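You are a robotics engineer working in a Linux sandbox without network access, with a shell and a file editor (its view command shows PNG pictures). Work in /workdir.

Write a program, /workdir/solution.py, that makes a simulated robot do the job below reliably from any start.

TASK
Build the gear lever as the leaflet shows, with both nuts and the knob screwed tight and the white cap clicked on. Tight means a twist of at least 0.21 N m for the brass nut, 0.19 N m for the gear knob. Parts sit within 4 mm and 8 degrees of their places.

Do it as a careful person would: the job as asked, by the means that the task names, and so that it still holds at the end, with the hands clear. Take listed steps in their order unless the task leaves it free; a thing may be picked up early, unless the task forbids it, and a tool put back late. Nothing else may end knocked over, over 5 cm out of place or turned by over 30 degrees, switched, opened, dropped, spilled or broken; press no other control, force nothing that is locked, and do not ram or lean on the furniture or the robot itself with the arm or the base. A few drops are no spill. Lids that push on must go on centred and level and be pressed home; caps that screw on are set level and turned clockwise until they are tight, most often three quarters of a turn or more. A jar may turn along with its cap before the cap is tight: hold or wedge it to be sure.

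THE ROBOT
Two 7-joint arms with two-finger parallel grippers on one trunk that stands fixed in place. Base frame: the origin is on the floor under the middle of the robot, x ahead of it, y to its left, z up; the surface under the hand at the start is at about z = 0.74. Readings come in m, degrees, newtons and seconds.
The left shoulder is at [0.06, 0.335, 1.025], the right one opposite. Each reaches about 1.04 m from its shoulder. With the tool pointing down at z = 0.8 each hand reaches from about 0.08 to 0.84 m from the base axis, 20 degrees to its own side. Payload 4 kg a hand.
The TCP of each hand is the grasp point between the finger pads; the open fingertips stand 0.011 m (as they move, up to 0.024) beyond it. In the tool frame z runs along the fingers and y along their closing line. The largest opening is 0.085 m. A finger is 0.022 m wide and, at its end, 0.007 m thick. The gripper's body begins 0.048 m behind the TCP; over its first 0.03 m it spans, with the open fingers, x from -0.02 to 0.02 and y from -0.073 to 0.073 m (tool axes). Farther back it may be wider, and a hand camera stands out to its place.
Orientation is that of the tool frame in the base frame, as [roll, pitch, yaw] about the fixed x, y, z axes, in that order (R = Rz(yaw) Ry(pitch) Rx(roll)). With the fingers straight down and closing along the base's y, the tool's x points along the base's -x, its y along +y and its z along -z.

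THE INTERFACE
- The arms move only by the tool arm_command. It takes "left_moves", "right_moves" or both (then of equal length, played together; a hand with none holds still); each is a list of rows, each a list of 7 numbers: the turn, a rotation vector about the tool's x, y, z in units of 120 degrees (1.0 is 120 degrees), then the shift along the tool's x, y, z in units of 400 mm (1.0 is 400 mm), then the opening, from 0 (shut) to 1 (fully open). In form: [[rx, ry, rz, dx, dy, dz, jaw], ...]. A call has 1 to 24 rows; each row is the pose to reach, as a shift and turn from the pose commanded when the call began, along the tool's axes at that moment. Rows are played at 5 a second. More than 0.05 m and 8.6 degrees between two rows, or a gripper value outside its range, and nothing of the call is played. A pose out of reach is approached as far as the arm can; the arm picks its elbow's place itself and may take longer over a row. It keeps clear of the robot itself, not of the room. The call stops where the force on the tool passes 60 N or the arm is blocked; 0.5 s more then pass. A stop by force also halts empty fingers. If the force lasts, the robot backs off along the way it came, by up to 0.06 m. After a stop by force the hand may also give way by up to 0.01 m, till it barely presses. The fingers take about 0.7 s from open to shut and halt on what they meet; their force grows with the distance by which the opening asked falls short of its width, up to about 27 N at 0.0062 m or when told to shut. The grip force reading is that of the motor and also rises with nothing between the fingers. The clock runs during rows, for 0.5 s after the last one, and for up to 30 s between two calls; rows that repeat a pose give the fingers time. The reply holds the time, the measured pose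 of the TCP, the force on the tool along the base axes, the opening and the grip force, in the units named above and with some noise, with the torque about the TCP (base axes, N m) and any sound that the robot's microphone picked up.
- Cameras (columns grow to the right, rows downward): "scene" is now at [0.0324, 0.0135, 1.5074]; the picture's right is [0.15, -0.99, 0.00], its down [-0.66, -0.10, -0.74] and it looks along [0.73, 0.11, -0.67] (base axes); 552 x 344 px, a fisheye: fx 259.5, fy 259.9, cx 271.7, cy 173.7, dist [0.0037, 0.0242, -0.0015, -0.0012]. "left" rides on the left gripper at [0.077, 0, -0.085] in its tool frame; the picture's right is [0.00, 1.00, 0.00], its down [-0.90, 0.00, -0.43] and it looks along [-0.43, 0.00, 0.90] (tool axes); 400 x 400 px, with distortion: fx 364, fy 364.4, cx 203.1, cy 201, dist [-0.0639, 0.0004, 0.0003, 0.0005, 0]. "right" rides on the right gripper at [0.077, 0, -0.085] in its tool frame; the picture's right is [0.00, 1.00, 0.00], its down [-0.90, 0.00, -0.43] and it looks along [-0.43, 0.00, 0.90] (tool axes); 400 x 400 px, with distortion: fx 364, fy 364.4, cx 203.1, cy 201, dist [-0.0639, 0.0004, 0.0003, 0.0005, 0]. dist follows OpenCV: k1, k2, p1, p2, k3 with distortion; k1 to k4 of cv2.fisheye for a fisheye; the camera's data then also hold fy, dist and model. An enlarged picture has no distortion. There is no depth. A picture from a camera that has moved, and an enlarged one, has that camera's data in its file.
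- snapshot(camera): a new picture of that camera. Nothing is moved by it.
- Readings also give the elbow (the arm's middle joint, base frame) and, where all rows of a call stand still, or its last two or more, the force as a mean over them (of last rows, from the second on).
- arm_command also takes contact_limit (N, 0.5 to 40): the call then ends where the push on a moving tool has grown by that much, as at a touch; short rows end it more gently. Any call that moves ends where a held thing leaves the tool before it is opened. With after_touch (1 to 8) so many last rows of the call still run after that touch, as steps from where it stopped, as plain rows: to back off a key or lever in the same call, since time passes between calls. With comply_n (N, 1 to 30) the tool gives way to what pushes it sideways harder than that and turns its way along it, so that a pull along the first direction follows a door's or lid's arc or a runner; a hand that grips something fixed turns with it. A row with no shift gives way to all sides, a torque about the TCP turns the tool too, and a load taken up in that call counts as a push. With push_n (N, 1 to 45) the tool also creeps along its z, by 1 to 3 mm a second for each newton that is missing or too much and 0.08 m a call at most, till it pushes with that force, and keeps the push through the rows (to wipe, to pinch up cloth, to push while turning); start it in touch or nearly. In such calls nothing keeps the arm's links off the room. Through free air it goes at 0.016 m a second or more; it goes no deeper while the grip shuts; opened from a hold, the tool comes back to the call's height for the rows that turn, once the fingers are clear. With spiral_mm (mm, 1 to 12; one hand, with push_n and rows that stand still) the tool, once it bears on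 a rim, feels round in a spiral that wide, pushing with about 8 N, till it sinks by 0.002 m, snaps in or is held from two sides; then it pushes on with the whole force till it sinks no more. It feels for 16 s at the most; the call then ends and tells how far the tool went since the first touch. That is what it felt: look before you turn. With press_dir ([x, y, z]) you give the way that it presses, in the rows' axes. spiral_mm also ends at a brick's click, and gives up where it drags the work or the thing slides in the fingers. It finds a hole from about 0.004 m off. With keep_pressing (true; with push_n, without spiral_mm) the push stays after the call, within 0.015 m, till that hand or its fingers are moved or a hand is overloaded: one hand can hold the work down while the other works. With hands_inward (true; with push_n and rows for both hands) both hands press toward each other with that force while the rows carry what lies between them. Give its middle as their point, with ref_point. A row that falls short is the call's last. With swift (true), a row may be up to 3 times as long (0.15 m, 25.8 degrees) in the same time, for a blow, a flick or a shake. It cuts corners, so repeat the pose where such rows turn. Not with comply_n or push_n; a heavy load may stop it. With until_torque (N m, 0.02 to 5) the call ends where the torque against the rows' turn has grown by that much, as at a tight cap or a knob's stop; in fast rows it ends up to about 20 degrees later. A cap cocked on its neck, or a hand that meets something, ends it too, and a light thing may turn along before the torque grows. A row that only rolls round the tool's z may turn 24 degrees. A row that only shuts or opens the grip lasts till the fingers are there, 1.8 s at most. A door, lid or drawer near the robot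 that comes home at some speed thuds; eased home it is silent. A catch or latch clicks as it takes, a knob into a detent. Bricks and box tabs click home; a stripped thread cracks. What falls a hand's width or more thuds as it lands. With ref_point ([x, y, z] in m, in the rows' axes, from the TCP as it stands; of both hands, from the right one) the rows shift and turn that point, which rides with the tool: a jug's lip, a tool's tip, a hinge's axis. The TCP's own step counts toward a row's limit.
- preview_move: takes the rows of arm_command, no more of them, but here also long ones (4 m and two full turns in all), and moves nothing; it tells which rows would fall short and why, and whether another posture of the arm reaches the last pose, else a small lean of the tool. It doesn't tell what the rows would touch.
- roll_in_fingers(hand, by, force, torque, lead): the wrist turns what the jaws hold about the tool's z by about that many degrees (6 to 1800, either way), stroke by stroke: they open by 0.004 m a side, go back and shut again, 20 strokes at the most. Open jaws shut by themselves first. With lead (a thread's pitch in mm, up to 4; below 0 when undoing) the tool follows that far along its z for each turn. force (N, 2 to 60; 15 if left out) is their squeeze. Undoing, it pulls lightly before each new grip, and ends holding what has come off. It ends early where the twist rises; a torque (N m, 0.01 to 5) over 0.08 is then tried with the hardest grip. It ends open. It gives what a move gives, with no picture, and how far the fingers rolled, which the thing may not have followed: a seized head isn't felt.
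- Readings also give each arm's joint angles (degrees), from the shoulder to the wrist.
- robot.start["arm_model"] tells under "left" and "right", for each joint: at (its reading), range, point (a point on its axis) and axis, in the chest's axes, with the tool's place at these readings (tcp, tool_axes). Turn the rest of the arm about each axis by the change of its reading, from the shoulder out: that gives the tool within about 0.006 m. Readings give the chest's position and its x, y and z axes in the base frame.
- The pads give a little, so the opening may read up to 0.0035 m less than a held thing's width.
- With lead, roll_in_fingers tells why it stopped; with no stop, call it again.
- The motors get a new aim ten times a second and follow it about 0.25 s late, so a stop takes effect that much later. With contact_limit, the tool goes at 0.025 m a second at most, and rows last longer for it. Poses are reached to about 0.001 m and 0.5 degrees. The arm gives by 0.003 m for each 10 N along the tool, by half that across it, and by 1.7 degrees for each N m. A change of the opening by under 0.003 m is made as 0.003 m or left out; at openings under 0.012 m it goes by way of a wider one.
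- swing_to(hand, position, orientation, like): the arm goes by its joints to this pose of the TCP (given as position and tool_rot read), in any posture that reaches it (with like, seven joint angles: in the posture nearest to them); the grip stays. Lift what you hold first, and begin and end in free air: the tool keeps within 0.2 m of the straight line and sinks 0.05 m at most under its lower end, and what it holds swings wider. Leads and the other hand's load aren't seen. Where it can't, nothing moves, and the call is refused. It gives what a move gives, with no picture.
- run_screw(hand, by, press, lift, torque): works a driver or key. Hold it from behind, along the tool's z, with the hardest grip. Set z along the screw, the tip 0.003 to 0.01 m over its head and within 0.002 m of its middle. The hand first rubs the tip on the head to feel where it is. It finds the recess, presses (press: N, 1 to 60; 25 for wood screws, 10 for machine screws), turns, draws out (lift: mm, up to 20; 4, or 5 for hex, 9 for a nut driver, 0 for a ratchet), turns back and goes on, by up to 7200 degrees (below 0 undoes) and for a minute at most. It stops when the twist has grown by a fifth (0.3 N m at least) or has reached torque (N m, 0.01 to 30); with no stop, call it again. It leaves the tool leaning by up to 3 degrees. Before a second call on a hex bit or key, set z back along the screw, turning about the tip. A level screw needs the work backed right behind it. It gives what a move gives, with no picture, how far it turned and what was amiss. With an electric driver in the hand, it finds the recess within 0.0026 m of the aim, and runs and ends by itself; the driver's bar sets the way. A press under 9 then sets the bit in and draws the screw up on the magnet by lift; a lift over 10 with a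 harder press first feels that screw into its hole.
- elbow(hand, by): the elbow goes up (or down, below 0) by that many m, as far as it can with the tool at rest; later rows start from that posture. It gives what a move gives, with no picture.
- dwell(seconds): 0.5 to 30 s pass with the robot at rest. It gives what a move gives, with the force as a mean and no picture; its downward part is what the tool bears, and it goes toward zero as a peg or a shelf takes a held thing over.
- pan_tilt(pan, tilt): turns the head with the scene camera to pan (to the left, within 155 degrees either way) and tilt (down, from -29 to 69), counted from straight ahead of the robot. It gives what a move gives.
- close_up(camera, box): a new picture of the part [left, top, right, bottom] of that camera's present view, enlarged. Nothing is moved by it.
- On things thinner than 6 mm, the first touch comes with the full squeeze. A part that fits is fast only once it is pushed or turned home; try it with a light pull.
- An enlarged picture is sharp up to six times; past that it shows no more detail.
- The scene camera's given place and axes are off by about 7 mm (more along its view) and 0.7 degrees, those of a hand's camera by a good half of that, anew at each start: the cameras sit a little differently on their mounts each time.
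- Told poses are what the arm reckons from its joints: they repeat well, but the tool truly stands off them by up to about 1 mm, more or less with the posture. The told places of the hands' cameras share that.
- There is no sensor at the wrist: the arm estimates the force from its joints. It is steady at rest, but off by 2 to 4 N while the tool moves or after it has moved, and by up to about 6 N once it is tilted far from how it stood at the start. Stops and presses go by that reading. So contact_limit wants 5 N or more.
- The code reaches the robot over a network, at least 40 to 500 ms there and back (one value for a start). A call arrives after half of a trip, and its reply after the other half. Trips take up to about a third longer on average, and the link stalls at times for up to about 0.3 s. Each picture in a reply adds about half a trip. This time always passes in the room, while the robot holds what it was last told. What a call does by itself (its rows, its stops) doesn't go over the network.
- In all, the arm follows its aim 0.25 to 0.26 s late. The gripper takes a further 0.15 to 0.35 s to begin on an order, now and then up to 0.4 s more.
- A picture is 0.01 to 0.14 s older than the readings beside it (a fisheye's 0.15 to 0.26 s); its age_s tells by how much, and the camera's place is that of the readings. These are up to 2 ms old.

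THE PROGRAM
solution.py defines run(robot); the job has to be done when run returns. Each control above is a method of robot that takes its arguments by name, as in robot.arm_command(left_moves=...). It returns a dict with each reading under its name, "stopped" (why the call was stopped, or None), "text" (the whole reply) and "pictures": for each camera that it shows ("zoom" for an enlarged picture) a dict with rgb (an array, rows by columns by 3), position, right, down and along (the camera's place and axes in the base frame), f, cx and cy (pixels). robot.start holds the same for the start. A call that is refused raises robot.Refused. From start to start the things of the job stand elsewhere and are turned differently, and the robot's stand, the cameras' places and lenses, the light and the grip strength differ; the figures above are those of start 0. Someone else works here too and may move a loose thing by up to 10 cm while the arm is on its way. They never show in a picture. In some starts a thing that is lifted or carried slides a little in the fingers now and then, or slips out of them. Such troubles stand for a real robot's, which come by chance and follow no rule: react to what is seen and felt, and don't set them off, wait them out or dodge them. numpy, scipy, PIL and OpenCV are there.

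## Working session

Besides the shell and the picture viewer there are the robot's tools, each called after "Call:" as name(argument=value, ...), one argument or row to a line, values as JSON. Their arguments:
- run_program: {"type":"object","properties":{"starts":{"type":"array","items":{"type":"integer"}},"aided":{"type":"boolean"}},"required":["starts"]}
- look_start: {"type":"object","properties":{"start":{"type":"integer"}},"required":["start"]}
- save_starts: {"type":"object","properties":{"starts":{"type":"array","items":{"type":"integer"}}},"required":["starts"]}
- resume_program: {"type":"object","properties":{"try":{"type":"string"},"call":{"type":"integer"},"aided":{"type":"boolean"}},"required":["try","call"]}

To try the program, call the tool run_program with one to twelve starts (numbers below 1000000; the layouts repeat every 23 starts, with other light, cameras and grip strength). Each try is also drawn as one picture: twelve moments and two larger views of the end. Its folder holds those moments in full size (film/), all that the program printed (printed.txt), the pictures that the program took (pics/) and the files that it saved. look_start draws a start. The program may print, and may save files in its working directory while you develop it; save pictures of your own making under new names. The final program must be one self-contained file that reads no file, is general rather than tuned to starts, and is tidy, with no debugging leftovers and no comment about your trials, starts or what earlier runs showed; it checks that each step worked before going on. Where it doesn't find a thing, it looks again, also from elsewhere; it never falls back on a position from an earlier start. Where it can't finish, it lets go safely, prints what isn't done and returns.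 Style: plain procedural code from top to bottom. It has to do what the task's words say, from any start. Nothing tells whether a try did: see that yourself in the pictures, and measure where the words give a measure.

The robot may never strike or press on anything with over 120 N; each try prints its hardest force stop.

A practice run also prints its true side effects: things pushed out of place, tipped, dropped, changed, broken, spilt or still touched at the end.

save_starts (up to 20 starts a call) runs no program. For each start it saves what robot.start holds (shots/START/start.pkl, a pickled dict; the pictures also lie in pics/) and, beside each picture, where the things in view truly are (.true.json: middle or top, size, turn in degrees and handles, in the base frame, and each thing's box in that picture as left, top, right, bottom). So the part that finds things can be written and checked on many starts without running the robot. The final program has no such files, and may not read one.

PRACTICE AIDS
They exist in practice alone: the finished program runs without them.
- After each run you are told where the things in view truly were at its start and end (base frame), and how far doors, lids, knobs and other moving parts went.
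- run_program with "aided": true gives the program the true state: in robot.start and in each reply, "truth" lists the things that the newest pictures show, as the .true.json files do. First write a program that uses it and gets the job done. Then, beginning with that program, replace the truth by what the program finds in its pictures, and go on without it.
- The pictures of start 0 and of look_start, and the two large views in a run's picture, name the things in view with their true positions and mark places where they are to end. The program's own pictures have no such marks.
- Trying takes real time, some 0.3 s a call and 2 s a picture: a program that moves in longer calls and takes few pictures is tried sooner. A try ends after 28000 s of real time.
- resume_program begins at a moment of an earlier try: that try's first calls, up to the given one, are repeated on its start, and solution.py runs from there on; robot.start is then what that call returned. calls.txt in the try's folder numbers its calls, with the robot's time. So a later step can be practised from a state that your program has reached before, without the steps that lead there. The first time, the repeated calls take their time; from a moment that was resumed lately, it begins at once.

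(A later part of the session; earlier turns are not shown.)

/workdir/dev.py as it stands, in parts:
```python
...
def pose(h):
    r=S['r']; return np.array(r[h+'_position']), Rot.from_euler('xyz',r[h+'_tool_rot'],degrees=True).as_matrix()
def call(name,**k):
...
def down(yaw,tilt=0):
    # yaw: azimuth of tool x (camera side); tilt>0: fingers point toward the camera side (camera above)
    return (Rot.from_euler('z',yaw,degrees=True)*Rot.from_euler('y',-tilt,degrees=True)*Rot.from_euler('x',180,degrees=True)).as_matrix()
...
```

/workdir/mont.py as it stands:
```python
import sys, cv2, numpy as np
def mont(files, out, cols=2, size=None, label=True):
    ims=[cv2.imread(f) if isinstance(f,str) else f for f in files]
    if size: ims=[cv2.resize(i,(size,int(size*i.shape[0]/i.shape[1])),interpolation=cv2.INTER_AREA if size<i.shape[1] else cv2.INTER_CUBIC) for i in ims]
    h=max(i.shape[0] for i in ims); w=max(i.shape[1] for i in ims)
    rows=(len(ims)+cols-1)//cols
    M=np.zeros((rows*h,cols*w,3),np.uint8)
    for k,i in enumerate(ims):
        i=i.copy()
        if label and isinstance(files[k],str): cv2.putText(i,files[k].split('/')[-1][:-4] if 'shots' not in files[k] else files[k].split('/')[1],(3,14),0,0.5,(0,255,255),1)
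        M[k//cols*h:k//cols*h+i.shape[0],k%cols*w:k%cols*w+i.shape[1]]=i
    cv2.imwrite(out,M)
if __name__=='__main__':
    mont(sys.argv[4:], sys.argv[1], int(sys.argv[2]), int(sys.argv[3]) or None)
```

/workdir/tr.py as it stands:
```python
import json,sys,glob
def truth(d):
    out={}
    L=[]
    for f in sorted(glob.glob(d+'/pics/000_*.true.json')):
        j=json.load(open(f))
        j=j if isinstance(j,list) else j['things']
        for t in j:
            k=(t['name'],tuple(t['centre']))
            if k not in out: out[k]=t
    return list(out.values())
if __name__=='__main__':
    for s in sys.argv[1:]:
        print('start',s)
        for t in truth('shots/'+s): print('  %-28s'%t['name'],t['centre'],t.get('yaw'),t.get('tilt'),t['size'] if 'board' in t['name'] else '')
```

Call:
run_program(
  starts=[5],
  aided=true,
)

```text
start 5: the program ran to its end; ended at 340 s after 200 calls; force stops 0; side effects: none; picture: runs/004_start5/film.png
truly, at the start (base frame, m): lever housing middle [0.634, 0.072, 0.792], turned -24.0 degrees; gear lever middle [0.718, 0.414, 0.826], turned -93.0 degrees; cream ball seat middle [0.566, 0.267, 0.759], turned -93.0 degrees; blue ball seat middle [0.638, 0.442, 0.759], turned -75.0 degrees; rubber cushion middle [0.573, 0.417, 0.754], turned -93.0 degrees; cover plate middle [0.708, 0.297, 0.766], turned -93.0 degrees; cover spacer middle [0.601, 0.36, 0.768], turned 49.0 degrees; cover spacer middle [0.645, 0.377, 0.768], turned -77.0 degrees; lever boot middle [0.64, -0.158, 0.766], turned -134.0 degrees; reverse collar middle [0.706, -0.212, 0.758], turned -7.0 degrees; brass nut middle [0.597, -0.086, 0.757], turned 61.0 degrees; gear knob middle [0.744, -0.103, 0.77], turned 42.0 degrees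; first yellow parts board middle [0.64, 0.338, 0.755], turned -93.0 degrees; folded work t-shirt middle [0.687, -0.494, 0.769], turned -89.0 degrees; folded work t-shirt middle [0.704, -0.489, 0.749], turned -91.0 degrees
truly, at the end (base frame, m): lever housing middle [0.634, 0.072, 0.792], turned -24.0 degrees; gear lever middle [0.715, 0.374, 0.783], turned 71.0 degrees; cream ball seat middle [0.565, 0.267, 0.759], turned -93.0 degrees; blue ball seat middle [0.638, 0.442, 0.759], turned -75.0 degrees; rubber cushion middle [0.573, 0.415, 0.754], turned -93.0 degrees; cover plate middle [0.706, 0.298, 0.766], turned -93.0 degrees; cover spacer middle [0.601, 0.36, 0.768], turned 49.0 degrees; cover spacer middle [0.645, 0.377, 0.768], turned -77.0 degrees; lever boot middle [0.64, -0.158, 0.766], turned -134.0 degrees; reverse collar middle [0.706, -0.212, 0.758], turned -7.0 degrees; collar spring middle [0.591, -0.135, 0.759], turned -174.0 degrees; brass nut middle [0.597, -0.086, 0.757], turned 61.0 degrees; gear knob middle [0.744, -0.103, 0.77], turned 42.0 degrees; gate cap middle [0.769, -0.248, 0.753], turned -82.0 degrees; first yellow parts board middle [0.64, 0.338, 0.755], turned -93.0 degrees; folded work t-shirt middle [0.687, -0.494, 0.769], turned -89.0 degrees
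.3, 60.7, 109.3, -87.2, 117.3, -175.6]
CALL close_up 0.8s ['zoom'] None
CALL arm_command 1.0s [] None
CALL arm_command 3.8s [] None
CALL arm_command 2.2s [] None
CALL arm_command 1.0s [] None
CALL arm_command 1.5s [] None
CALL arm_command 1.2s [] None
CALL arm_command 1.7s [] None
gate cap {'name': 'gate cap', 'centre': [0.769, -0.248, 0.753], 'size': [0.03, 0.03, 0.011], 'yaw': -82.0, 'tilt': 37, 'foot_top_z': [0.738, 0.769]} [ 0.769 -0.248  0.781] [0.5642, -0.1283, 0.8972] [123.0, -50.0, 162.0] F[2.9, -3.2, 1.5] w0.0000 g28.1 q[16.5, 66.3, 48.1, 84.7, -91.3, 116.2, -175.1]
CALL arm_command 1.3s [] None
CALL arm_command 1.5s [] None
[0.5635, -0.1287, 0.8991] [123.1, -50.0, 161.9] F[3.3, -4.1, 1.8] w0.0000 g28.3 q[15.7, 65.5, 46.6, 84.8, -90.1, 115.0, -175.1]
CALL close_up 0.9s ['zoom'] None
CALL arm_command 4.6s [] None
[0.4498, -0.0495, 1.0186] [135.8, -7.0, 173.1] F[1.8, -2.8, 2.1] w0.0000 g28.1 q[47.1, 25.3, 53.0, 107.5, -67.1, 78.3, -157.2]
CALL close_up 0.9s ['zoom'] None
CALL arm_command 2.9s [] None
[0.4493, -0.0546, 1.0073] [123.5, -51.4, 161.6] F[1.9, -3.3, 1.6] w0.0000 g28.4 q[35.6, 48.8, 59.7, 108.9, -86.1, 117.3, -175.3]
CALL close_up 0.8s ['zoom'] None
CALL arm_command 1.2s [] None
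CALL arm_command 2.5s [] None
CALL arm_command 2.1s [] None
CALL arm_command 0.8s [] None
CALL arm_command 1.2s [] None
CALL arm_command 0.9s [] None
CALL arm_command 1.3s [] None
gear knob {'name': 'gear knob', 'centre': [0.744, -0.103, 0.77], 'size': [0.043, 0.043, 0.04], 'yaw': 42.0, 'tilt': 0, 'foot_top_z': [0.75, 0.79]} [ 0.744 -0.103  0.785] [0.5623, -0.1236, 0.8991] [122.3, -50.7, 162.1] F[2.0, -2.2, 0.9] w0.0000 g28.5 q[13.6, 63.6, 40.9, 85.3, -87.4, 111.0, -175.4]
CALL arm_command 1.1s [] None
CALL arm_command 1.2s [] None
[0.5625, -0.1223, 0.9012] [122.3, -50.1, 162.5] F[3.1, -3.4, 0.9] w0.0000 g28.5 q[14.8, 64.1, 43.2, 85.1, -88.6, 112.6, -175.2]
CALL close_up 0.8s ['zoom'] None
CALL arm_command 2.3s [] None
[0.4504, -0.0405, 1.011] [135.5, -7.2, 172.8] F[1.7, -2.9, 1.2] w0.0000 g28.5 q[48.3, 26.6, 53.6, 108.1, -69.1, 78.0, -156.5]
CALL close_up 0.8s ['zoom'] None
CALL arm_command 2.7s [] None
[0.4499, -0.0421, 1.0047] [124.2, -49.4, 161.5] F[2.9, -3.4, 1.7] w0.0000 g28.6 q[38.9, 49.7, 62.6, 108.9, -88.0, 117.5, -175.3]
CALL close_up 0.9s ['zoom'] None
CALL arm_command 1.2s [] None
CALL arm_command 2.6s [] None
CALL arm_command 1.7s [] None
CALL arm_command 1.7s [] None
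CALL arm_command 1.5s [] None
CALL swing_to 4.6s [] None
CALL swing_to 12.1s [] None
```

```bash
cd /workdir; grep -v CALL runs/004*/printed.txt | sed -e "s/{.*}//" | cut -c1-220 | head -60;  ls runs/004*/pics/*zoom.png | wc -l;  python3 mont.py /tmp/m.png 6 300 $(ls runs/004*/pics/*zoom.png | head -24)
```

```text
[0.4623, 0.2857, 1.0149] [-180.0, 0.0, -180.0] F[0.0, 0.0, 0.0] w0.0853 g0.0 q[-39.4, 31.1, -71.6, 93.3, 30.2, 77.7, 143.7]
[0.4532, -0.5939, 1.0359] [-180.0, 0.0, -180.0] F[0.0, 0.0, 0.0] w0.0853 g0.1 q[-9.3, 25.7, 39.2, 80.0, -16.2, 79.9, -131.6]
[0.4504, -0.0467, 1.1216] [-179.8, 19.6, -90.1] F[0.5, -1.4, 0.9] w0.0853 g0.0 q[27.7, 15.7, 4.4, 77.3, -19.4, 79.3, -111.3]
cream ball seat  [0.566 0.267 0.779] [0.5655, 0.2674, 0.7797] [-179.8, -0.1, -90.1] F[-0.3, 0.9, 1.1] w0.0401 g35.7 q[-11.8, 49.9, -31.7, 92.1, 33.0, 47.4, 56.6]
[0.4506, 0.0439, 1.0138] [-180.0, -44.8, -89.8] F[-1.3, 0.6, -1.8] w0.0401 g35.4 q[-33.4, 36.3, -66.5, 105.1, -12.3, 39.5, 75.8]
[0.4504, 0.0447, 1.014] [-135.3, -7.2, -172.7] F[-1.1, -1.0, -2.0] w0.0401 g35.3 q[-37.9, 49.8, -84.9, 105.3, 18.8, 39.8, 127.6]
[0.45, 0.0502, 0.9996] [116.8, -90.0, -27.1] F[-1.1, -0.6, -2.7] w0.0401 g35.2 q[-47.9, 89.7, -81.9, 115.8, -14.4, 23.4, 109.2]
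blue ball seat  [0.638 0.442 0.779] [0.6384, 0.4419, 0.7794] [180.0, 0.3, -89.9] F[-0.8, 0.6, 0.4] w0.0401 g35.7 q[-27.6, 58.6, -34.7, 72.6, 34.8, 59.2, 78.0]
[0.449, 0.0449, 1.0147] [179.7, -45.1, -89.8] F[-0.8, 2.3, -0.8] w0.0401 g35.8 q[-34.2, 36.9, -67.6, 105.3, -11.6, 39.5, 75.3]
[0.4507, 0.0441, 1.0139] [-135.6, -7.0, -172.8] F[-0.1, -0.1, -2.6] w0.0401 g35.4 q[-37.6, 50.0, -85.2, 104.9, 19.8, 40.4, 126.8]
[0.45, 0.0502, 0.9996] [118.5, -90.0, -28.5] F[-0.5, -3.7, -1.3] w0.0401 g36.0 q[-48.0, 90.5, -82.7, 116.0, -11.9, 22.7, 106.9]
rubber cushion  [0.573 0.417 0.776] [0.5736, 0.4158, 0.7766] [179.9, 0.2, -90.3] F[-1.6, -0.4, -0.5] w0.0364 g36.0 q[-30.9, 53.3, -37.8, 89.1, 39.2, 51.5, 69.4]
[0.4505, 0.0466, 1.0161] [179.9, -45.1, -89.9] F[-0.8, 1.6, -1.8] w0.0364 g36.5 q[-35.3, 38.2, -69.9, 105.1, -8.3, 39.4, 72.4]
[0.4498, 0.0448, 1.0162] [-135.3, -7.1, -172.9] F[-1.8, -0.3, -3.2] w0.0364 g35.1 q[-38.0, 51.7, -87.5, 105.0, 23.1, 41.1, 123.7]
[0.4495, 0.0524, 0.9992] [-139.6, -90.0, -130.4] F[0.3, -2.3, -0.9] w0.0364 g35.8 q[-48.4, 91.5, -83.6, 116.1, -8.2, 22.6, 103.3]
cover spacer  [0.601 0.36  0.797] [0.6008, 0.36, 0.7975] [179.9, -0.1, -90.1] F[-1.1, 0.2, -0.8] w0.0160 g35.8 q[-25.5, 54.5, -41.7, 83.4, 39.7, 57.5, 64.2]
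[0.4495, 0.0515, 1.02] [-179.9, -44.9, -90.2] F[0.0, -0.1, -3.6] w0.0160 g35.7 q[-37.4, 40.4, -74.4, 104.9, -2.1, 40.0, 66.9]
[0.4504, 0.0497, 1.0203] [-135.6, -7.3, -172.7] F[0.3, -0.5, -2.6] w0.0160 g35.7 q[-38.6, 54.5, -91.3, 104.5, 28.6, 44.1, 118.5]
[0.4502, 0.0593, 1.0003] [-106.4, -89.8, -164.1] F[0.1, -0.2, -1.2] w0.0160 g36.3 q[-49.3, 92.8, -85.3, 115.4, -1.9, 24.3, 97.4]
cover plate  [0.708 0.297 0.787] [0.7071, 0.2972, 0.7876] [-179.9, 0.1, -92.8] F[-0.2, 0.1, 1.6] w0.0299 g36.0 q[-12.4, 66.8, -42.7, 54.7, 41.4, 71.1, 69.4]
[0.4499, 0.0462, 1.0145] [-179.9, -44.8, -90.2] F[0.1, -0.1, -6.2] w0.0299 g35.5 q[-37.1, 43.6, -77.6, 105.1, 5.2, 39.0, 60.2]
[0.4499, 0.0444, 1.0144] [-135.2, -7.2, -172.8] F[-1.6, -0.6, -4.7] w0.0299 g35.8 q[-37.6, 58.1, -94.0, 105.3, 35.4, 44.6, 112.7]
[0.4508, 0.0513, 1.0006] [-95.9, -89.9, -174.0] F[0.1, -0.6, -4.5] w0.0299 g35.5 q[-48.4, 95.0, -87.5, 115.9, 5.5, 22.2, 90.4]
gear lever  [0.718 0.414 0.897] [0.7184, 0.4137, 0.8963] [-180.0, 0.2, -90.3] F[-1.3, 0.7, -1.6] w0.0116 g36.1 q[-20.0, 63.2, -47.0, 40.7, 41.0, 86.9, 81.7]
[0.4502, 0.0801, 1.0503] [-180.0, -44.9, -89.8] F[-1.0, 0.8, -5.1] w0.0116 g36.0 q[-44.2, 41.2, -81.5, 102.4, 1.7, 46.5, 63.2]
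[0.4506, 0.0805, 1.0501] [-135.2, -7.3, -172.8] F[-0.4, -1.0, -3.2] w0.0116 g35.8 q[-43.3, 57.1, -98.9, 102.2, 30.7, 51.9, 116.7]
[0.4498, 0.1009, 0.9997] [-119.6, -89.5, -150.5] F[-0.6, -2.2, -2.8] w0.0116 g35.5 q[-55.1, 93.5, -86.1, 114.5, 1.8, 30.6, 94.1]
[0.4498, 0.0372, 0.9087] [179.9, -44.9, -90.0] F[-1.1, -1.0, -2.0] w0.0459 g0.1 q[-31.2, 54.5, -69.9, 112.5, 18.9, 24.5, 55.7]
[0.4496, 0.0371, 0.9078] [-134.9, 0.1, -179.8] F[-0.6, -1.4, -0.3] w0.0153 g0.0 q[-33.9, 68.2, -85.4, 112.8, 54.1, 34.7, 114.2]
[0.4539, -0.5937, 1.0357] [180.0, 0.0, -179.8] F[0.8, -0.9, 0.4] w0.0853 g0.1 q[-9.3, 25.9, 39.2, 79.8, -16.3, 80.0, -131.4]
[0.4623, 0.2856, 1.0149] [180.0, 0.0, -180.0] F[0.4, 0.4, -1.3] w0.0847 g0.1 q[-39.4, 31.2, -71.5, 93.3, 30.1, 77.8, 143.7]
[0.4498, 0.0459, 1.1226] [179.8, 19.6, 90.1] F[0.1, 1.3, -1.9] w0.0847 g0.0 q[40.1, 16.0, 21.6, 77.6, -24.5, 81.2, -107.3]
lever boot  [ 0.64  -0.158  0.794] [0.5477, -0.2697, 0.9901] [179.8, 0.3, 136.8] F[-0.7, -0.9, 0.9] w0.0000 g28.8 q[44.3, 70.6, 116.8, 83.0, -71.9, 117.4, -175.4]
[0.5475, -0.2666, 0.9903] [179.4, 0.0, 136.8] F[-0.4, -2.1, 0.5] w0.0000 g29.0 q[44.5, 70.4, 116.7, 83.2, -72.1, 117.4, -175.6]
[0.449, -0.0505, 1.0208] [135.2, -7.1, 173.0] F[1.8, -3.0, 1.0] w0.0000 g28.8 q[59.5, 39.0, 81.2, 108.2, -77.1, 98.8, -150.9]
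[0.4487, -0.0542, 1.0091] [123.7, -51.1, 161.5] F[2.4, -3.2, 1.8] w0.0000 g29.2 q[36.1, 48.6, 60.4, 108.9, -86.1, 117.4, -175.4]
collar spring  [ 0.577 -0.137  0.78 ] [0.5758, -0.1375, 0.7796] [124.9, -49.4, 159.8] F[2.9, -4.1, 2.1] w0.0000 g28.4 q[3.6, 72.8, 24.3, 78.3, -81.0, 96.2, -170.3]
[0.5756, -0.1362, 0.8744] [124.9, -49.5, 159.9] F[3.1, -4.1, 1.6] w0.0000 g28.6 q[14.3, 67.9, 45.6, 82.1, -90.7, 113.2, -175.3]
[0.45, -0.0443, 1.0147] [135.6, -7.1, 172.6] F[1.7, -2.3, 1.5] w0.0000 g28.7 q[49.9, 26.8, 56.6, 108.1, -69.3, 79.5, -156.4]
[0.4489, -0.048, 1.005] [123.7, -51.2, 161.0] F[3.1, -3.3, 2.8] w0.0000 g29.1 q[37.0, 49.3, 60.6, 109.4, -87.2, 117.3, -175.5]
brass nut  [ 0.763 -0.169  0.777] [0.5757, -0.1376, 0.879] [123.5, -49.6, 161.4] F[1.7, -2.6, 1.0] w0.0000 g29.0 q[14.4, 68.3, 46.6, 81.8, -91.5, 114.9, -175.2]
[0.5757, -0.1364, 0.8811] [123.5, -49.6, 161.4] F[2.1, -2.8, 0.4] w0.0000 g28.7 q[14.1, 67.7, 45.6, 81.8, -90.8, 114.1, -175.3]
[0.4495, -0.0438, 1.0138] [135.6, -7.1, 172.5] F[1.6, -2.0, 1.0] w0.0000 g29.2 q[50.3, 27.0, 57.1, 108.4, -69.5, 79.6, -156.2]
[0.4492, -0.0483, 1.0048] [123.5, -51.2, 161.1] F[2.2, -2.8, 1.3] w0.0000 g28.7 q[37.0, 49.4, 60.7, 109.5, -87.4, 117.4, -175.4]
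reverse collar  [ 0.706 -0.212  0.778] [0.5652, -0.1298, 0.8915] [122.9, -50.5, 162.1] F[3.2, -3.4, 2.3] w0.0000 g29.0 q[16.6, 67.8, 49.1, 84.0, -92.4, 117.4, -175.2]
[0.5654, -0.1292, 0.8937] [122.9, -50.5, 162.1] F[4.1, -3.7, 1.2] w0.0000 g28.9 q[15.3, 66.3, 46.1, 84.0, -90.4, 115.0, -175.4]
[0.4491, -0.0427, 1.0136] [135.5, -7.1, 172.8] F[0.8, -3.0, 1.0] w0.0000 g28.6 q[47.9, 25.9, 53.1, 108.2, -68.4, 77.7, -156.8]
[0.4491, -0.048, 1.0052] [123.7, -51.2, 161.2] F[2.8, -3.9, 2.0] w0.0000 g29.2 q[37.0, 49.3, 60.7, 109.3, -87.2, 117.3, -175.6]
gate cap  [ 0.769 -0.248  0.781] [0.5642, -0.1283, 0.8972] [123.0, -50.0, 162.0] F[2.9, -3.2, 1.5] w0.0000 g28.1 q[16.5, 66.3, 48.1, 84.7, -91.3, 116.2, -175.1]
[0.5635, -0.1287, 0.8991] [123.1, -50.0, 161.9] F[3.3, -4.1, 1.8] w0.0000 g28.3 q[15.7, 65.5, 46.6, 84.8, -90.1, 115.0, -175.1]
[0.4498, -0.0495, 1.0186] [135.8, -7.0, 173.1] F[1.8, -2.8, 2.1] w0.0000 g28.1 q[47.1, 25.3, 53.0, 107.5, -67.1, 78.3, -157.2]
[0.4493, -0.0546, 1.0073] [123.5, -51.4, 161.6] F[1.9, -3.3, 1.6] w0.0000 g28.4 q[35.6, 48.8, 59.7, 108.9, -86.1, 117.3, -175.3]
gear knob  [ 0.744 -0.103  0.785] [0.5623, -0.1236, 0.8991] [122.3, -50.7, 162.1] F[2.0, -2.2, 0.9] w0.0000 g28.5 q[13.6, 63.6, 40.9, 85.3, -87.4, 111.0, -175.4]
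[0.5625, -0.1223, 0.9012] [122.3, -50.1, 162.5] F[3.1, -3.4, 0.9] w0.0000 g28.5 q[14.8, 64.1, 43.2, 85.1, -88.6, 112.6, -175.2]
[0.4504, -0.0405, 1.011] [135.5, -7.2, 172.8] F[1.7, -2.9, 1.2] w0.0000 g28.5 q[48.3, 26.6, 53.6, 108.1, -69.1, 78.0, -156.5]
[0.4499, -0.0421, 1.0047] [124.2, -49.4, 161.5] F[2.9, -3.4, 1.7] w0.0000 g28.6 q[38.9, 49.7, 62.6, 108.9, -88.0, 117.5, -175.3]
42
```

View /tmp/m.png

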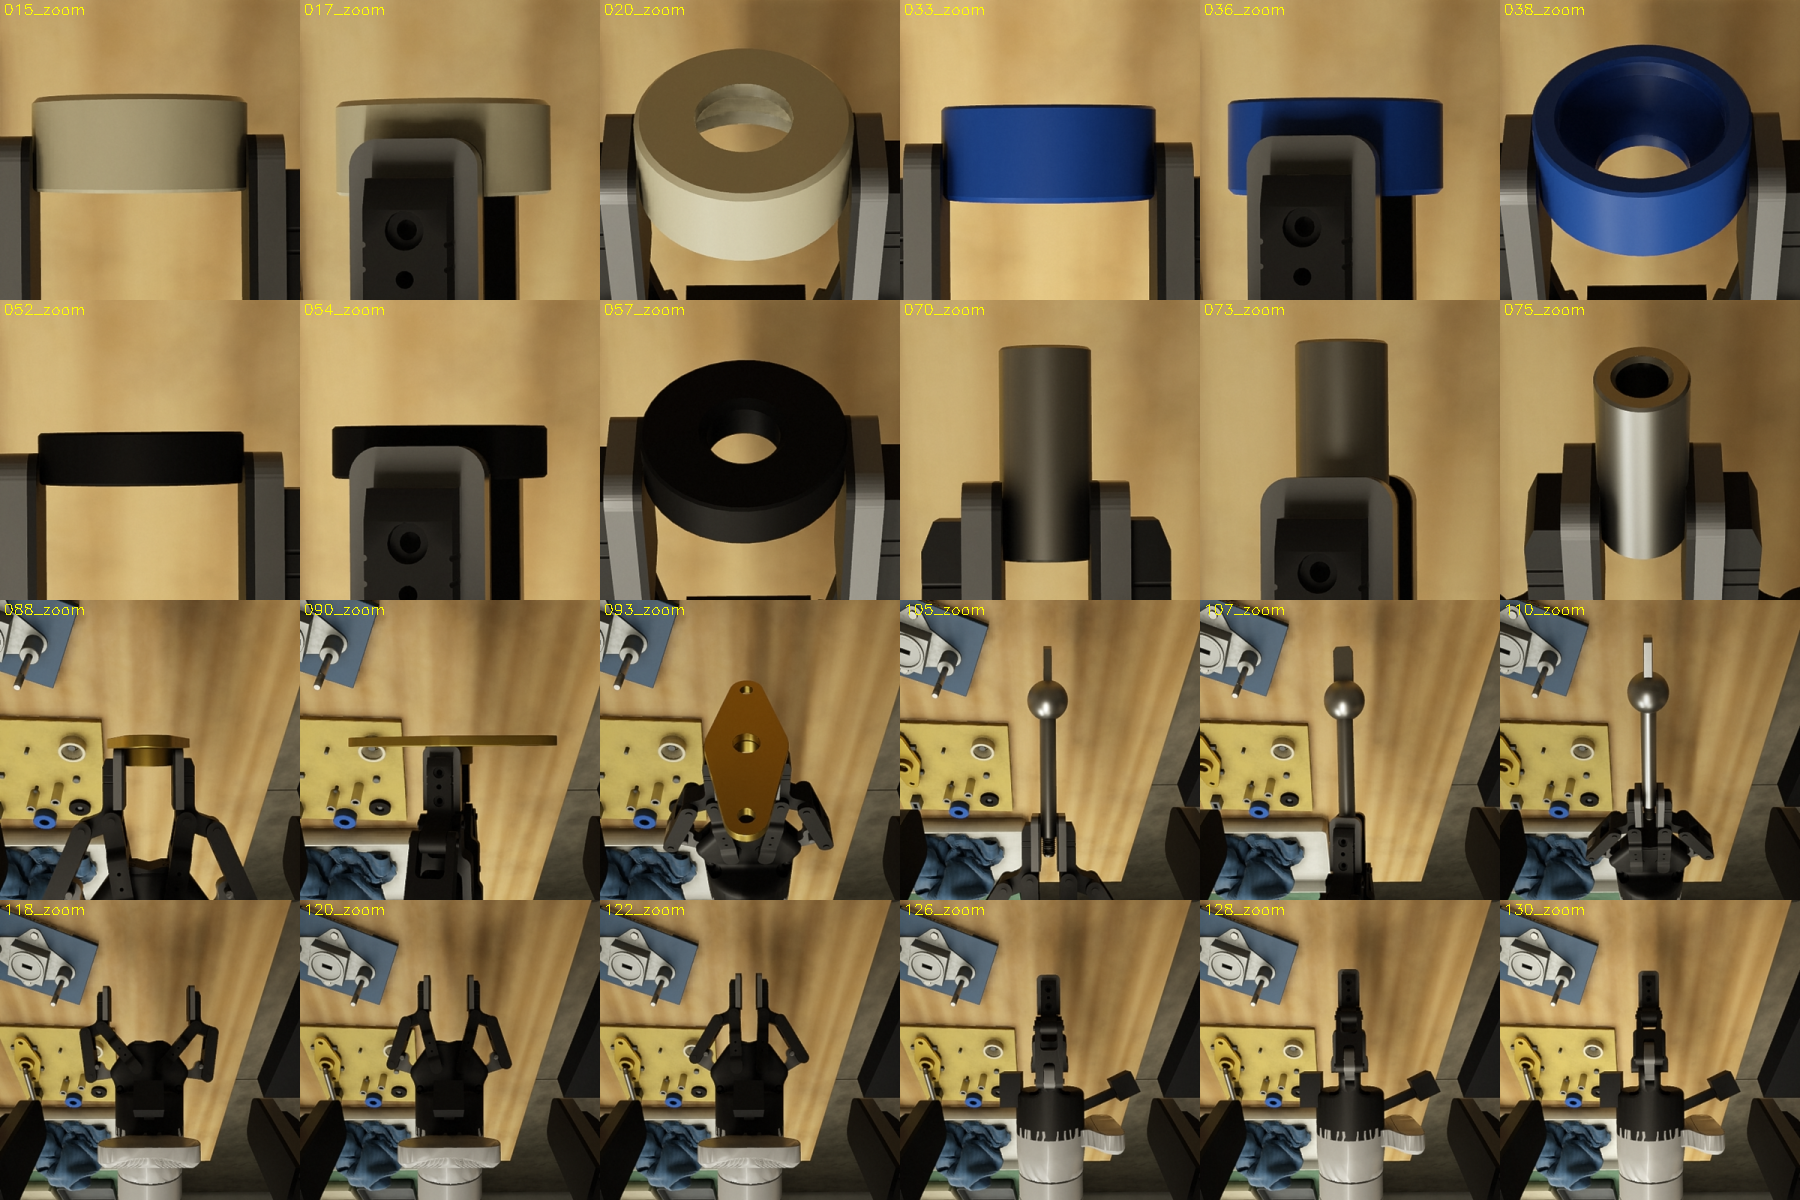

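```bash
cd /workdir
cat > rect.py <<'EOF'
# rectify a zoom picture onto a plane (origin o, axes u,v) with mm grid
import json,cv2,numpy as np
def load(f):
    j=json.load(open(f[:-4]+'.json')); j={k:(np.array(v) if isinstance(v,list) else v) for k,v in j.items()}; j['bgr']=cv2.imread(f); return j
def proj(p,X):
    d=X-p['position']; z=d@p['along']; x=d@p['right']/z; y=d@p['down']/z
    if 'dist' in p:
        k=p['dist']; r2=x*x+y*y; s=1+k[0]*r2+k[1]*r2*r2
        x,y=x*s+2*k[2]*x*y+k[3]*(r2+2*x*x),y*s+k[2]*(r2+2*y*y)+2*k[3]*x*y
    return p['cx']+p['f']*x,p['cy']+p.get('fy',p['f'])*y
def rect(f,o,u,v,ur,vr,sc,grid=5,gain=1.0):
    p=load(f); a=np.arange(ur[0],ur[1],1/sc); b=np.arange(vr[1],vr[0],-1/sc)
    A,B=np.meshgrid(a,b); X=np.array(o)+(A[...,None]*np.array(u)+B[...,None]*np.array(v))/1000
    x,y=proj(p,X); im=cv2.remap(p['bgr'],x.astype('f4'),y.astype('f4'),cv2.INTER_CUBIC)
    im=(255*(im/255.)**(1/gain)).astype('u1'); ov=im.copy()
    for t in range(int(np.ceil(ur[0]/grid))*grid,int(ur[1]),grid):
        c=int(round((t-ur[0])*sc)); cv2.line(ov,(c,0),(c,im.shape[0]),(0,255,0),1)
    for t in range(int(np.ceil(vr[0]/grid))*grid,int(vr[1]),grid):
        c=int(round((vr[1]-t)*sc)); cv2.line(ov,(0,c),(im.shape[1],c),(0,255,0),1)
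    im=cv2.addWeighted(im,.75,ov,.25,0)
    for t in range(int(np.ceil(ur[0]/grid/2))*grid*2,int(ur[1]),grid*2): cv2.putText(im,str(t),(int((t-ur[0])*sc)-6,10),0,.35,(255,255,255),1)
    for t in range(int(np.ceil(vr[0]/grid/2))*grid*2,int(vr[1]),grid*2): cv2.putText(im,str(t),(0,int((vr[1]-t)*sc)+4),0,.35,(255,255,255),1)
    return im
EOF
python3 - <<'EOF'
from rect import *
from dev import down
from mont import mont
d='runs/004_start5/pics/'
R=down(-90,45); o=[0.4498,0.0372,0.9087]
ims=[rect(d+n+'_zoom.png',o,R[:,1],R[:,2],(-80,80),(-170,40),3.6,10,1.8) for n in ('118','120','122')]
from scipy.spatial.transform import Rotation as Rot
R2=R@Rot.from_euler('z',90,degrees=True).as_matrix()
ims+=[rect(d+n+'_zoom.png',[0.4496,0.0371,0.9078],R2[:,0],R2[:,2],(-55,105),(-170,40),3.6,10,1.8) for n in ('126','130')]
mont(ims,'/tmp/m.png',3)
EOF
```

```text
(no output)
```

View /tmp/m.png

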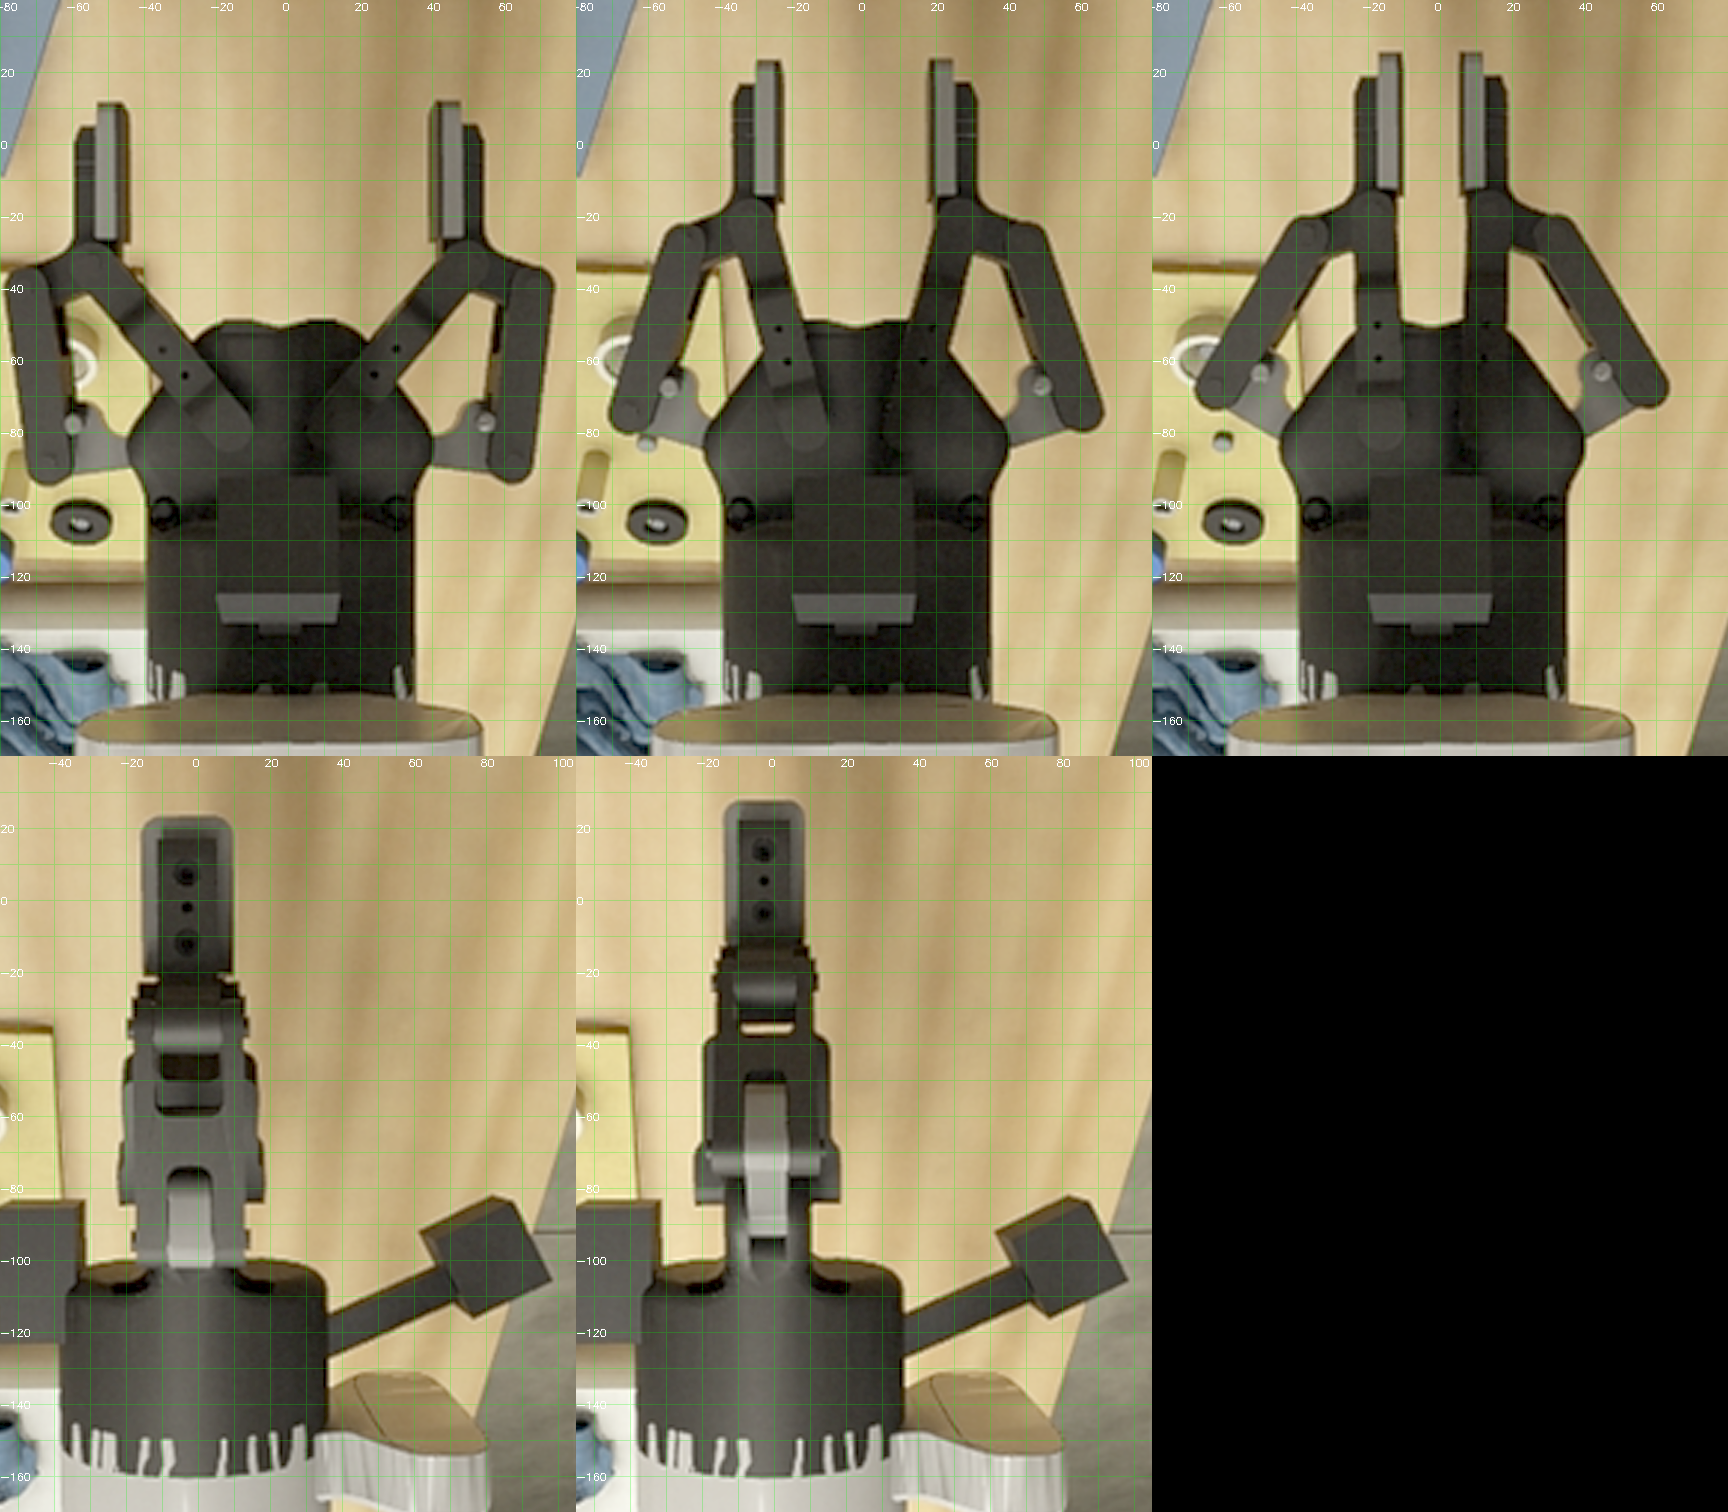

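```bash
cd /workdir
cat > mot.py <<'EOF'
import numpy as np
from scipy.spatial.transform import Rotation

UP = np.array([0.0, 0.0, 1.0])
SIDE = {'left': 1.0, 'right': -1.0}
S = {}

def unit(v):
    return v / np.maximum(np.linalg.norm(v, axis=-1, keepdims=True), 1e-12)

def turn(axis, degrees):
    return Rotation.from_rotvec(np.asarray(axis, float) * np.radians(degrees)).as_matrix()

def tool_axes(yaw, tilt=0.0):
    """Fingers down, camera toward the azimuth yaw; a positive tilt lifts the camera."""
    return turn(UP, yaw) @ turn([0, 1, 0], -tilt) @ np.diag([1.0, -1.0, -1.0])

def swing_between(a, b):
    axis = np.cross(a, b)
    if np.linalg.norm(axis) < 1e-9:
        return np.eye(3) if a @ b > 0 else turn(unit(np.cross(a, [0.6, 0.48, 0.64])), 180)
    return turn(unit(axis), np.degrees(np.arctan2(np.linalg.norm(axis), a @ b)))

def call(name, **args):
    reply = getattr(S['robot'], name)(**args)
    if 'left_position' in reply:
        S['now'] = reply
    return reply

def tcp(hand):
    now = S['now']
    return np.array(now[hand + '_position']), Rotation.from_euler('xyz', now[hand + '_tool_rot'], degrees=True).as_matrix()

def posture(hand, p, R):
    """Joint angles (degrees) of a comfortable posture for the pose, and its cost (inf if out of reach)."""
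    upper, fore, wrist = 0.4207, 0.3143, 0.3095
    mirror = np.array([1.0, SIDE[hand], 1.0])
    x, z = R[:, 0] * mirror, R[:, 2] * mirror
    reach = p * mirror - wrist * z - np.array([0.06, 0.335, 1.025])
    d = np.linalg.norm(reach)
    if not 0.27 < d < upper + fore - 0.012:
        return None, np.inf
    along = reach / d
    above = unit(UP - along * along[2])
    swivel = np.radians(np.arange(-30.0, 76.0, 7.5))[:, None]
    foot = (upper ** 2 - fore ** 2 + d * d) / (2 * d)
    elbow = foot * along + np.sqrt(upper ** 2 - foot ** 2) * (np.cos(swivel) * above + np.sin(swivel) * np.cross(above, along))
    frame = np.tile(np.eye(3), (len(swivel), 1, 1))
    q = []
    for link in (elbow / upper, (reach - elbow) / fore, np.tile(z, (len(swivel), 1))):
        v = np.einsum('nij,ni->nj', frame, link)
        a, b = np.arctan2(v[:, 1], v[:, 0]), np.arccos(np.clip(v[:, 2], -1, 1))
        frame = frame @ Rotation.from_euler('ZY', np.c_[a, b]).as_matrix()
        q += [a, b]
    v = np.einsum('nij,i->nj', frame, -x)
    q = np.degrees(np.stack(q + [np.arctan2(v[:, 1], v[:, 0])], 1)) * [-1, 1, 1, 1, 1, 1, 1]
    room = np.array([150, 120, 150, 140, 115, 112, 162]) - np.abs(q)
    cost = ((np.degrees(swivel[:, 0]) - 20) / 50) ** 2 + (np.maximum(0, 1 - room / 25) ** 2).sum(1) + np.maximum(0, 1 - q[:, 5] / 25) * 2
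    cost[(room < 0).any(1)] = np.inf
    best = int(np.argmin(cost))
    return q[best], cost[best] + max(0.0, (d - 0.69) / 0.03) ** 2

def play(hand, poses, opening=None, **options):
    """Sends TCP poses as rows, in as many calls as it takes; returns the last reply."""
    if opening is not None:
        S['jaw'][hand] = float(np.clip(opening / 0.085, 0, 1))
    p0, R0 = tcp(hand)
    while poses:
        rows = []
        for p, R in poses[:24]:
            spin = Rotation.from_matrix(R0.T @ R).as_rotvec(degrees=True)
            if rows and np.linalg.norm(spin) > 150:
                break
            rows.append([*(spin / 120), *(R0.T @ (p - p0) / 0.4), S['jaw'][hand]])
        reply = call('arm_command', **{hand + '_moves': np.array(rows).tolist()}, **options)
        if reply['stopped']:
            break
        p0, R0 = poses[len(rows) - 1]
        poses = poses[len(rows):]
    return reply

def line(start, end, step=0.04, roll=None):
    """Poses along a straight line; the tool's z swings the short way while the tool rolls about it."""
    (p0, R0), (p1, R1) = start, end
    swing = Rotation.from_matrix(swing_between(R0[:, 2], R1[:, 2])).as_rotvec(degrees=True)
    if roll is None:
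        roll = roll_between(R0, R1)
    n = int(np.ceil(max(np.linalg.norm(p1 - p0) / step, np.hypot(np.linalg.norm(swing), roll) / 7.8, 1)))
    return [(p0 + (p1 - p0) * t, turn(swing, t) @ R0 @ turn(UP, roll * t)) for t in np.arange(1, n + 1) / n]

def roll_between(R0, R1):
    M = (swing_between(R0[:, 2], R1[:, 2]) @ R0).T @ R1
    return np.degrees(np.arctan2(M[1, 0], M[0, 0]))

def move(hand, p, R=None, step=0.04, opening=None, **options):
    """A straight move that rolls the wrist the way its last joint allows."""
    start = tcp(hand)
    R = start[1] if R is None else R
    roll = roll_between(start[1], R)
    q, cost = posture(hand, np.asarray(p, float), R)
    if np.isfinite(cost):
        wanted = SIDE[hand] * (q[6] - S['now'][hand + '_joint angles'][6])
        roll += 360 * np.round((wanted - roll) / 360)
    poses = line(start, (np.asarray(p, float), R), step, roll)
    return play(hand, poses + poses[-1:], opening, **options)

def jaws(hand, opening):
    return play(hand, [tcp(hand)], opening)
EOF
python3 - <<'EOF'
import pickle,numpy as np
from mot import *
for s in (0,1,5,7):
    d=pickle.load(open(f'/workdir/shots/{s}/start.pkl','rb')); S['now']=d
    for h in SIDE:
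        q,c=posture(h,*tcp(h)); print(h,d[h+'_joint angles'],np.round(q),round(c,2))
print(posture('left',np.array([0.45,0.0502,0.9996]),tool_axes(-90,89)))
print(posture('right',np.array([0.4504, -0.0467, 1.1216]),tool_axes(-90,-19.5)))
EOF
cat > dv.py <<'EOF'
import mot, time, numpy as np
from mot import *
def init(robot):
    S.update(robot=robot,now=robot.start,jaw={'left':1.0,'right':1.0})
def truths(r):
    T={}
    for t in r.get('truth',[]): T.setdefault(t['name'],[]).append(t)
    return T
def snap(h):
    r=call('snapshot',camera=h); return r['pictures'][h], truths(r)
def st(h):
    r=S['now']; return '%s %s F%s w%.4f g%.1f q%s'%(r[h+'_position'],r[h+'_tool_rot'],r[h+'_contact_force'],r[h+'_width'],r[h+'_gripper_force'],r[h+'_joint angles'])
def zoom(cam,pic,P,size):
    d=np.array(P)-pic['position']; z=d@pic['along']; x=d@pic['right']/z; y=d@pic['down']/z
    k=1-0.0639*(x*x+y*y)
    u=pic['cx']+pic['f']*x*k; v=pic['cy']+pic['f']*y*k; s=pic['f']*size/z/2
    return call('close_up',camera=cam,box=[int(max(0,u-s)),int(max(0,v-s)),int(min(400,u+s)),int(min(400,v+s))])
def campose(target,dist,R):
    along=R@np.array([-0.4305,0,0.9026]); c=np.array(target)-along*dist
    return c-R@np.array([0.077,0,-0.085])
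def tip(w): return -0.0324+np.sqrt(0.05715**2-(w/2-0.0052)**2)
EOF
```

```text
left [-4.6, 18.8, -21.6, 84.9, 7.0, 77.6, 162.5] [-32.  31. -71.  85.  29.  85. 140.] 0.14
right [-24.9, 32.8, -62.7, 86.5, 29.4, 78.6, 140.2] [-23.  29. -58.  88.  25.  77. 143.] 0.09
left [-12.4, 25.0, 31.3, 80.3, -13.0, 78.3, -136.1] [ -22.   24.   16.   80.   -6.   77. -143.] 0.35
right [-51.9, 38.2, -92.4, 93.5, 38.2, 88.8, 137.6] [-54.  32. -90.  95.  32.  86. 142.] 0.29
left [-39.4, 31.1, -71.6, 93.3, 30.2, 77.7, 143.7] [-41.  30. -75.  95.  30.  78. 142.] 0.16
right [-9.3, 25.7, 39.2, 80.0, -16.2, 79.9, -131.6] [ -33.   23.    0.   79.    0.   78. -147.] 0.31
left [-7.6, 25.2, 37.6, 76.8, -15.2, 83.0, -135.6] [ -21.   23.   16.   76.   -6.   81. -144.] 0.39
right [41.1, 35.6, 77.5, 94.2, -35.4, 79.3, -138.9] [-50.  38. -77.  93.  37.  80. 149.] 0.47
(array([-41.57055554,  66.62656783, -59.67184331, 117.63562763,
       -62.77741233,  41.6589344 , 151.06186426]), np.float64(0.7499920951756858))
(array([  -7.86492791,   21.56331087,  -50.74642922,   76.51381354,
          1.53873265,   76.84053461, -129.18048615]), np.float64(0.0025000000000000005))
```

```bash
cd /workdir && cat > solution.py <<'EOF'
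import sys, os
sys.path.insert(0,'/workdir')
from dv import *
def run(robot):
    init(robot)
    T=truths(robot.start)
    h,o,sg='right','left',-1
    P=np.array([0.45,0.03*sg,1.0])
    Rv=tool_axes(-90*sg,-19.5)
    move(h,[0.55,-0.3,1.0],tool_axes(150))
    pic,T2=snap(h); T.update(T2)
    c=np.array(T['lever housing'][0]['centre'])
    for yaw,tilt in ((150,25),(100,-25),(13,-15)):
        R=tool_axes(yaw,tilt); move(h,campose(c,0.25,R),R); print(st(h)); pic,_=snap(h); zoom(h,pic,c,0.16); zoom(h,pic,c,0.07)
    move(h,[0.55,-0.35,1.0],tool_axes(90))
    move(o,campose(P,0.25,Rv),Rv); print(st(o))
    pic,_=snap(o)
    for n in ['lever boot','collar spring','brass nut','reverse collar','gate cap','gear knob']:
        t=T[n][0]; c=np.array(t['centre']); foot,top=t['foot_top_z']
        w=t['size'][1]
        zt={'lever boot':foot+0.002,'collar spring':top-0.008,'brass nut':top-0.007,'reverse collar':top-0.005,'gate cap':top-0.006,'gear knob':top-0.019}[n]
        z=zt+tip(w)
        g=np.array([c[0],c[1],z])
        move(h,[c[0],c[1],0.9],tool_axes(90),opening=w+0.016)
        move(h,g,step=0.03); jaws(h,0.0); print(n,t,g,st(h))
        p0,R0=tcp(h)
        move(h,[c[0],c[1],0.95])
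        for tilt in (45,90):
            R=tool_axes(-90*sg,tilt)
            off=z-c[2]
            move(h,P-R[:,2]*off,R); print(st(h))
            zoom(o,pic,P,max(t['size'])*1.4)
            if tilt==45:
                snap(h)
                R=R@turn(UP,80*sg)
                move(h,P-R[:,2]*off,R); print(st(h))
                zoom(o,pic,P,max(t['size'])*1.4)
        move(h,[c[0],c[1],0.95],R0); move(h,p0+[0,0,0.0005],step=0.03); jaws(h,w+0.016); move(h,[c[0],c[1],0.9])
EOF
```

```text
(no output)
```

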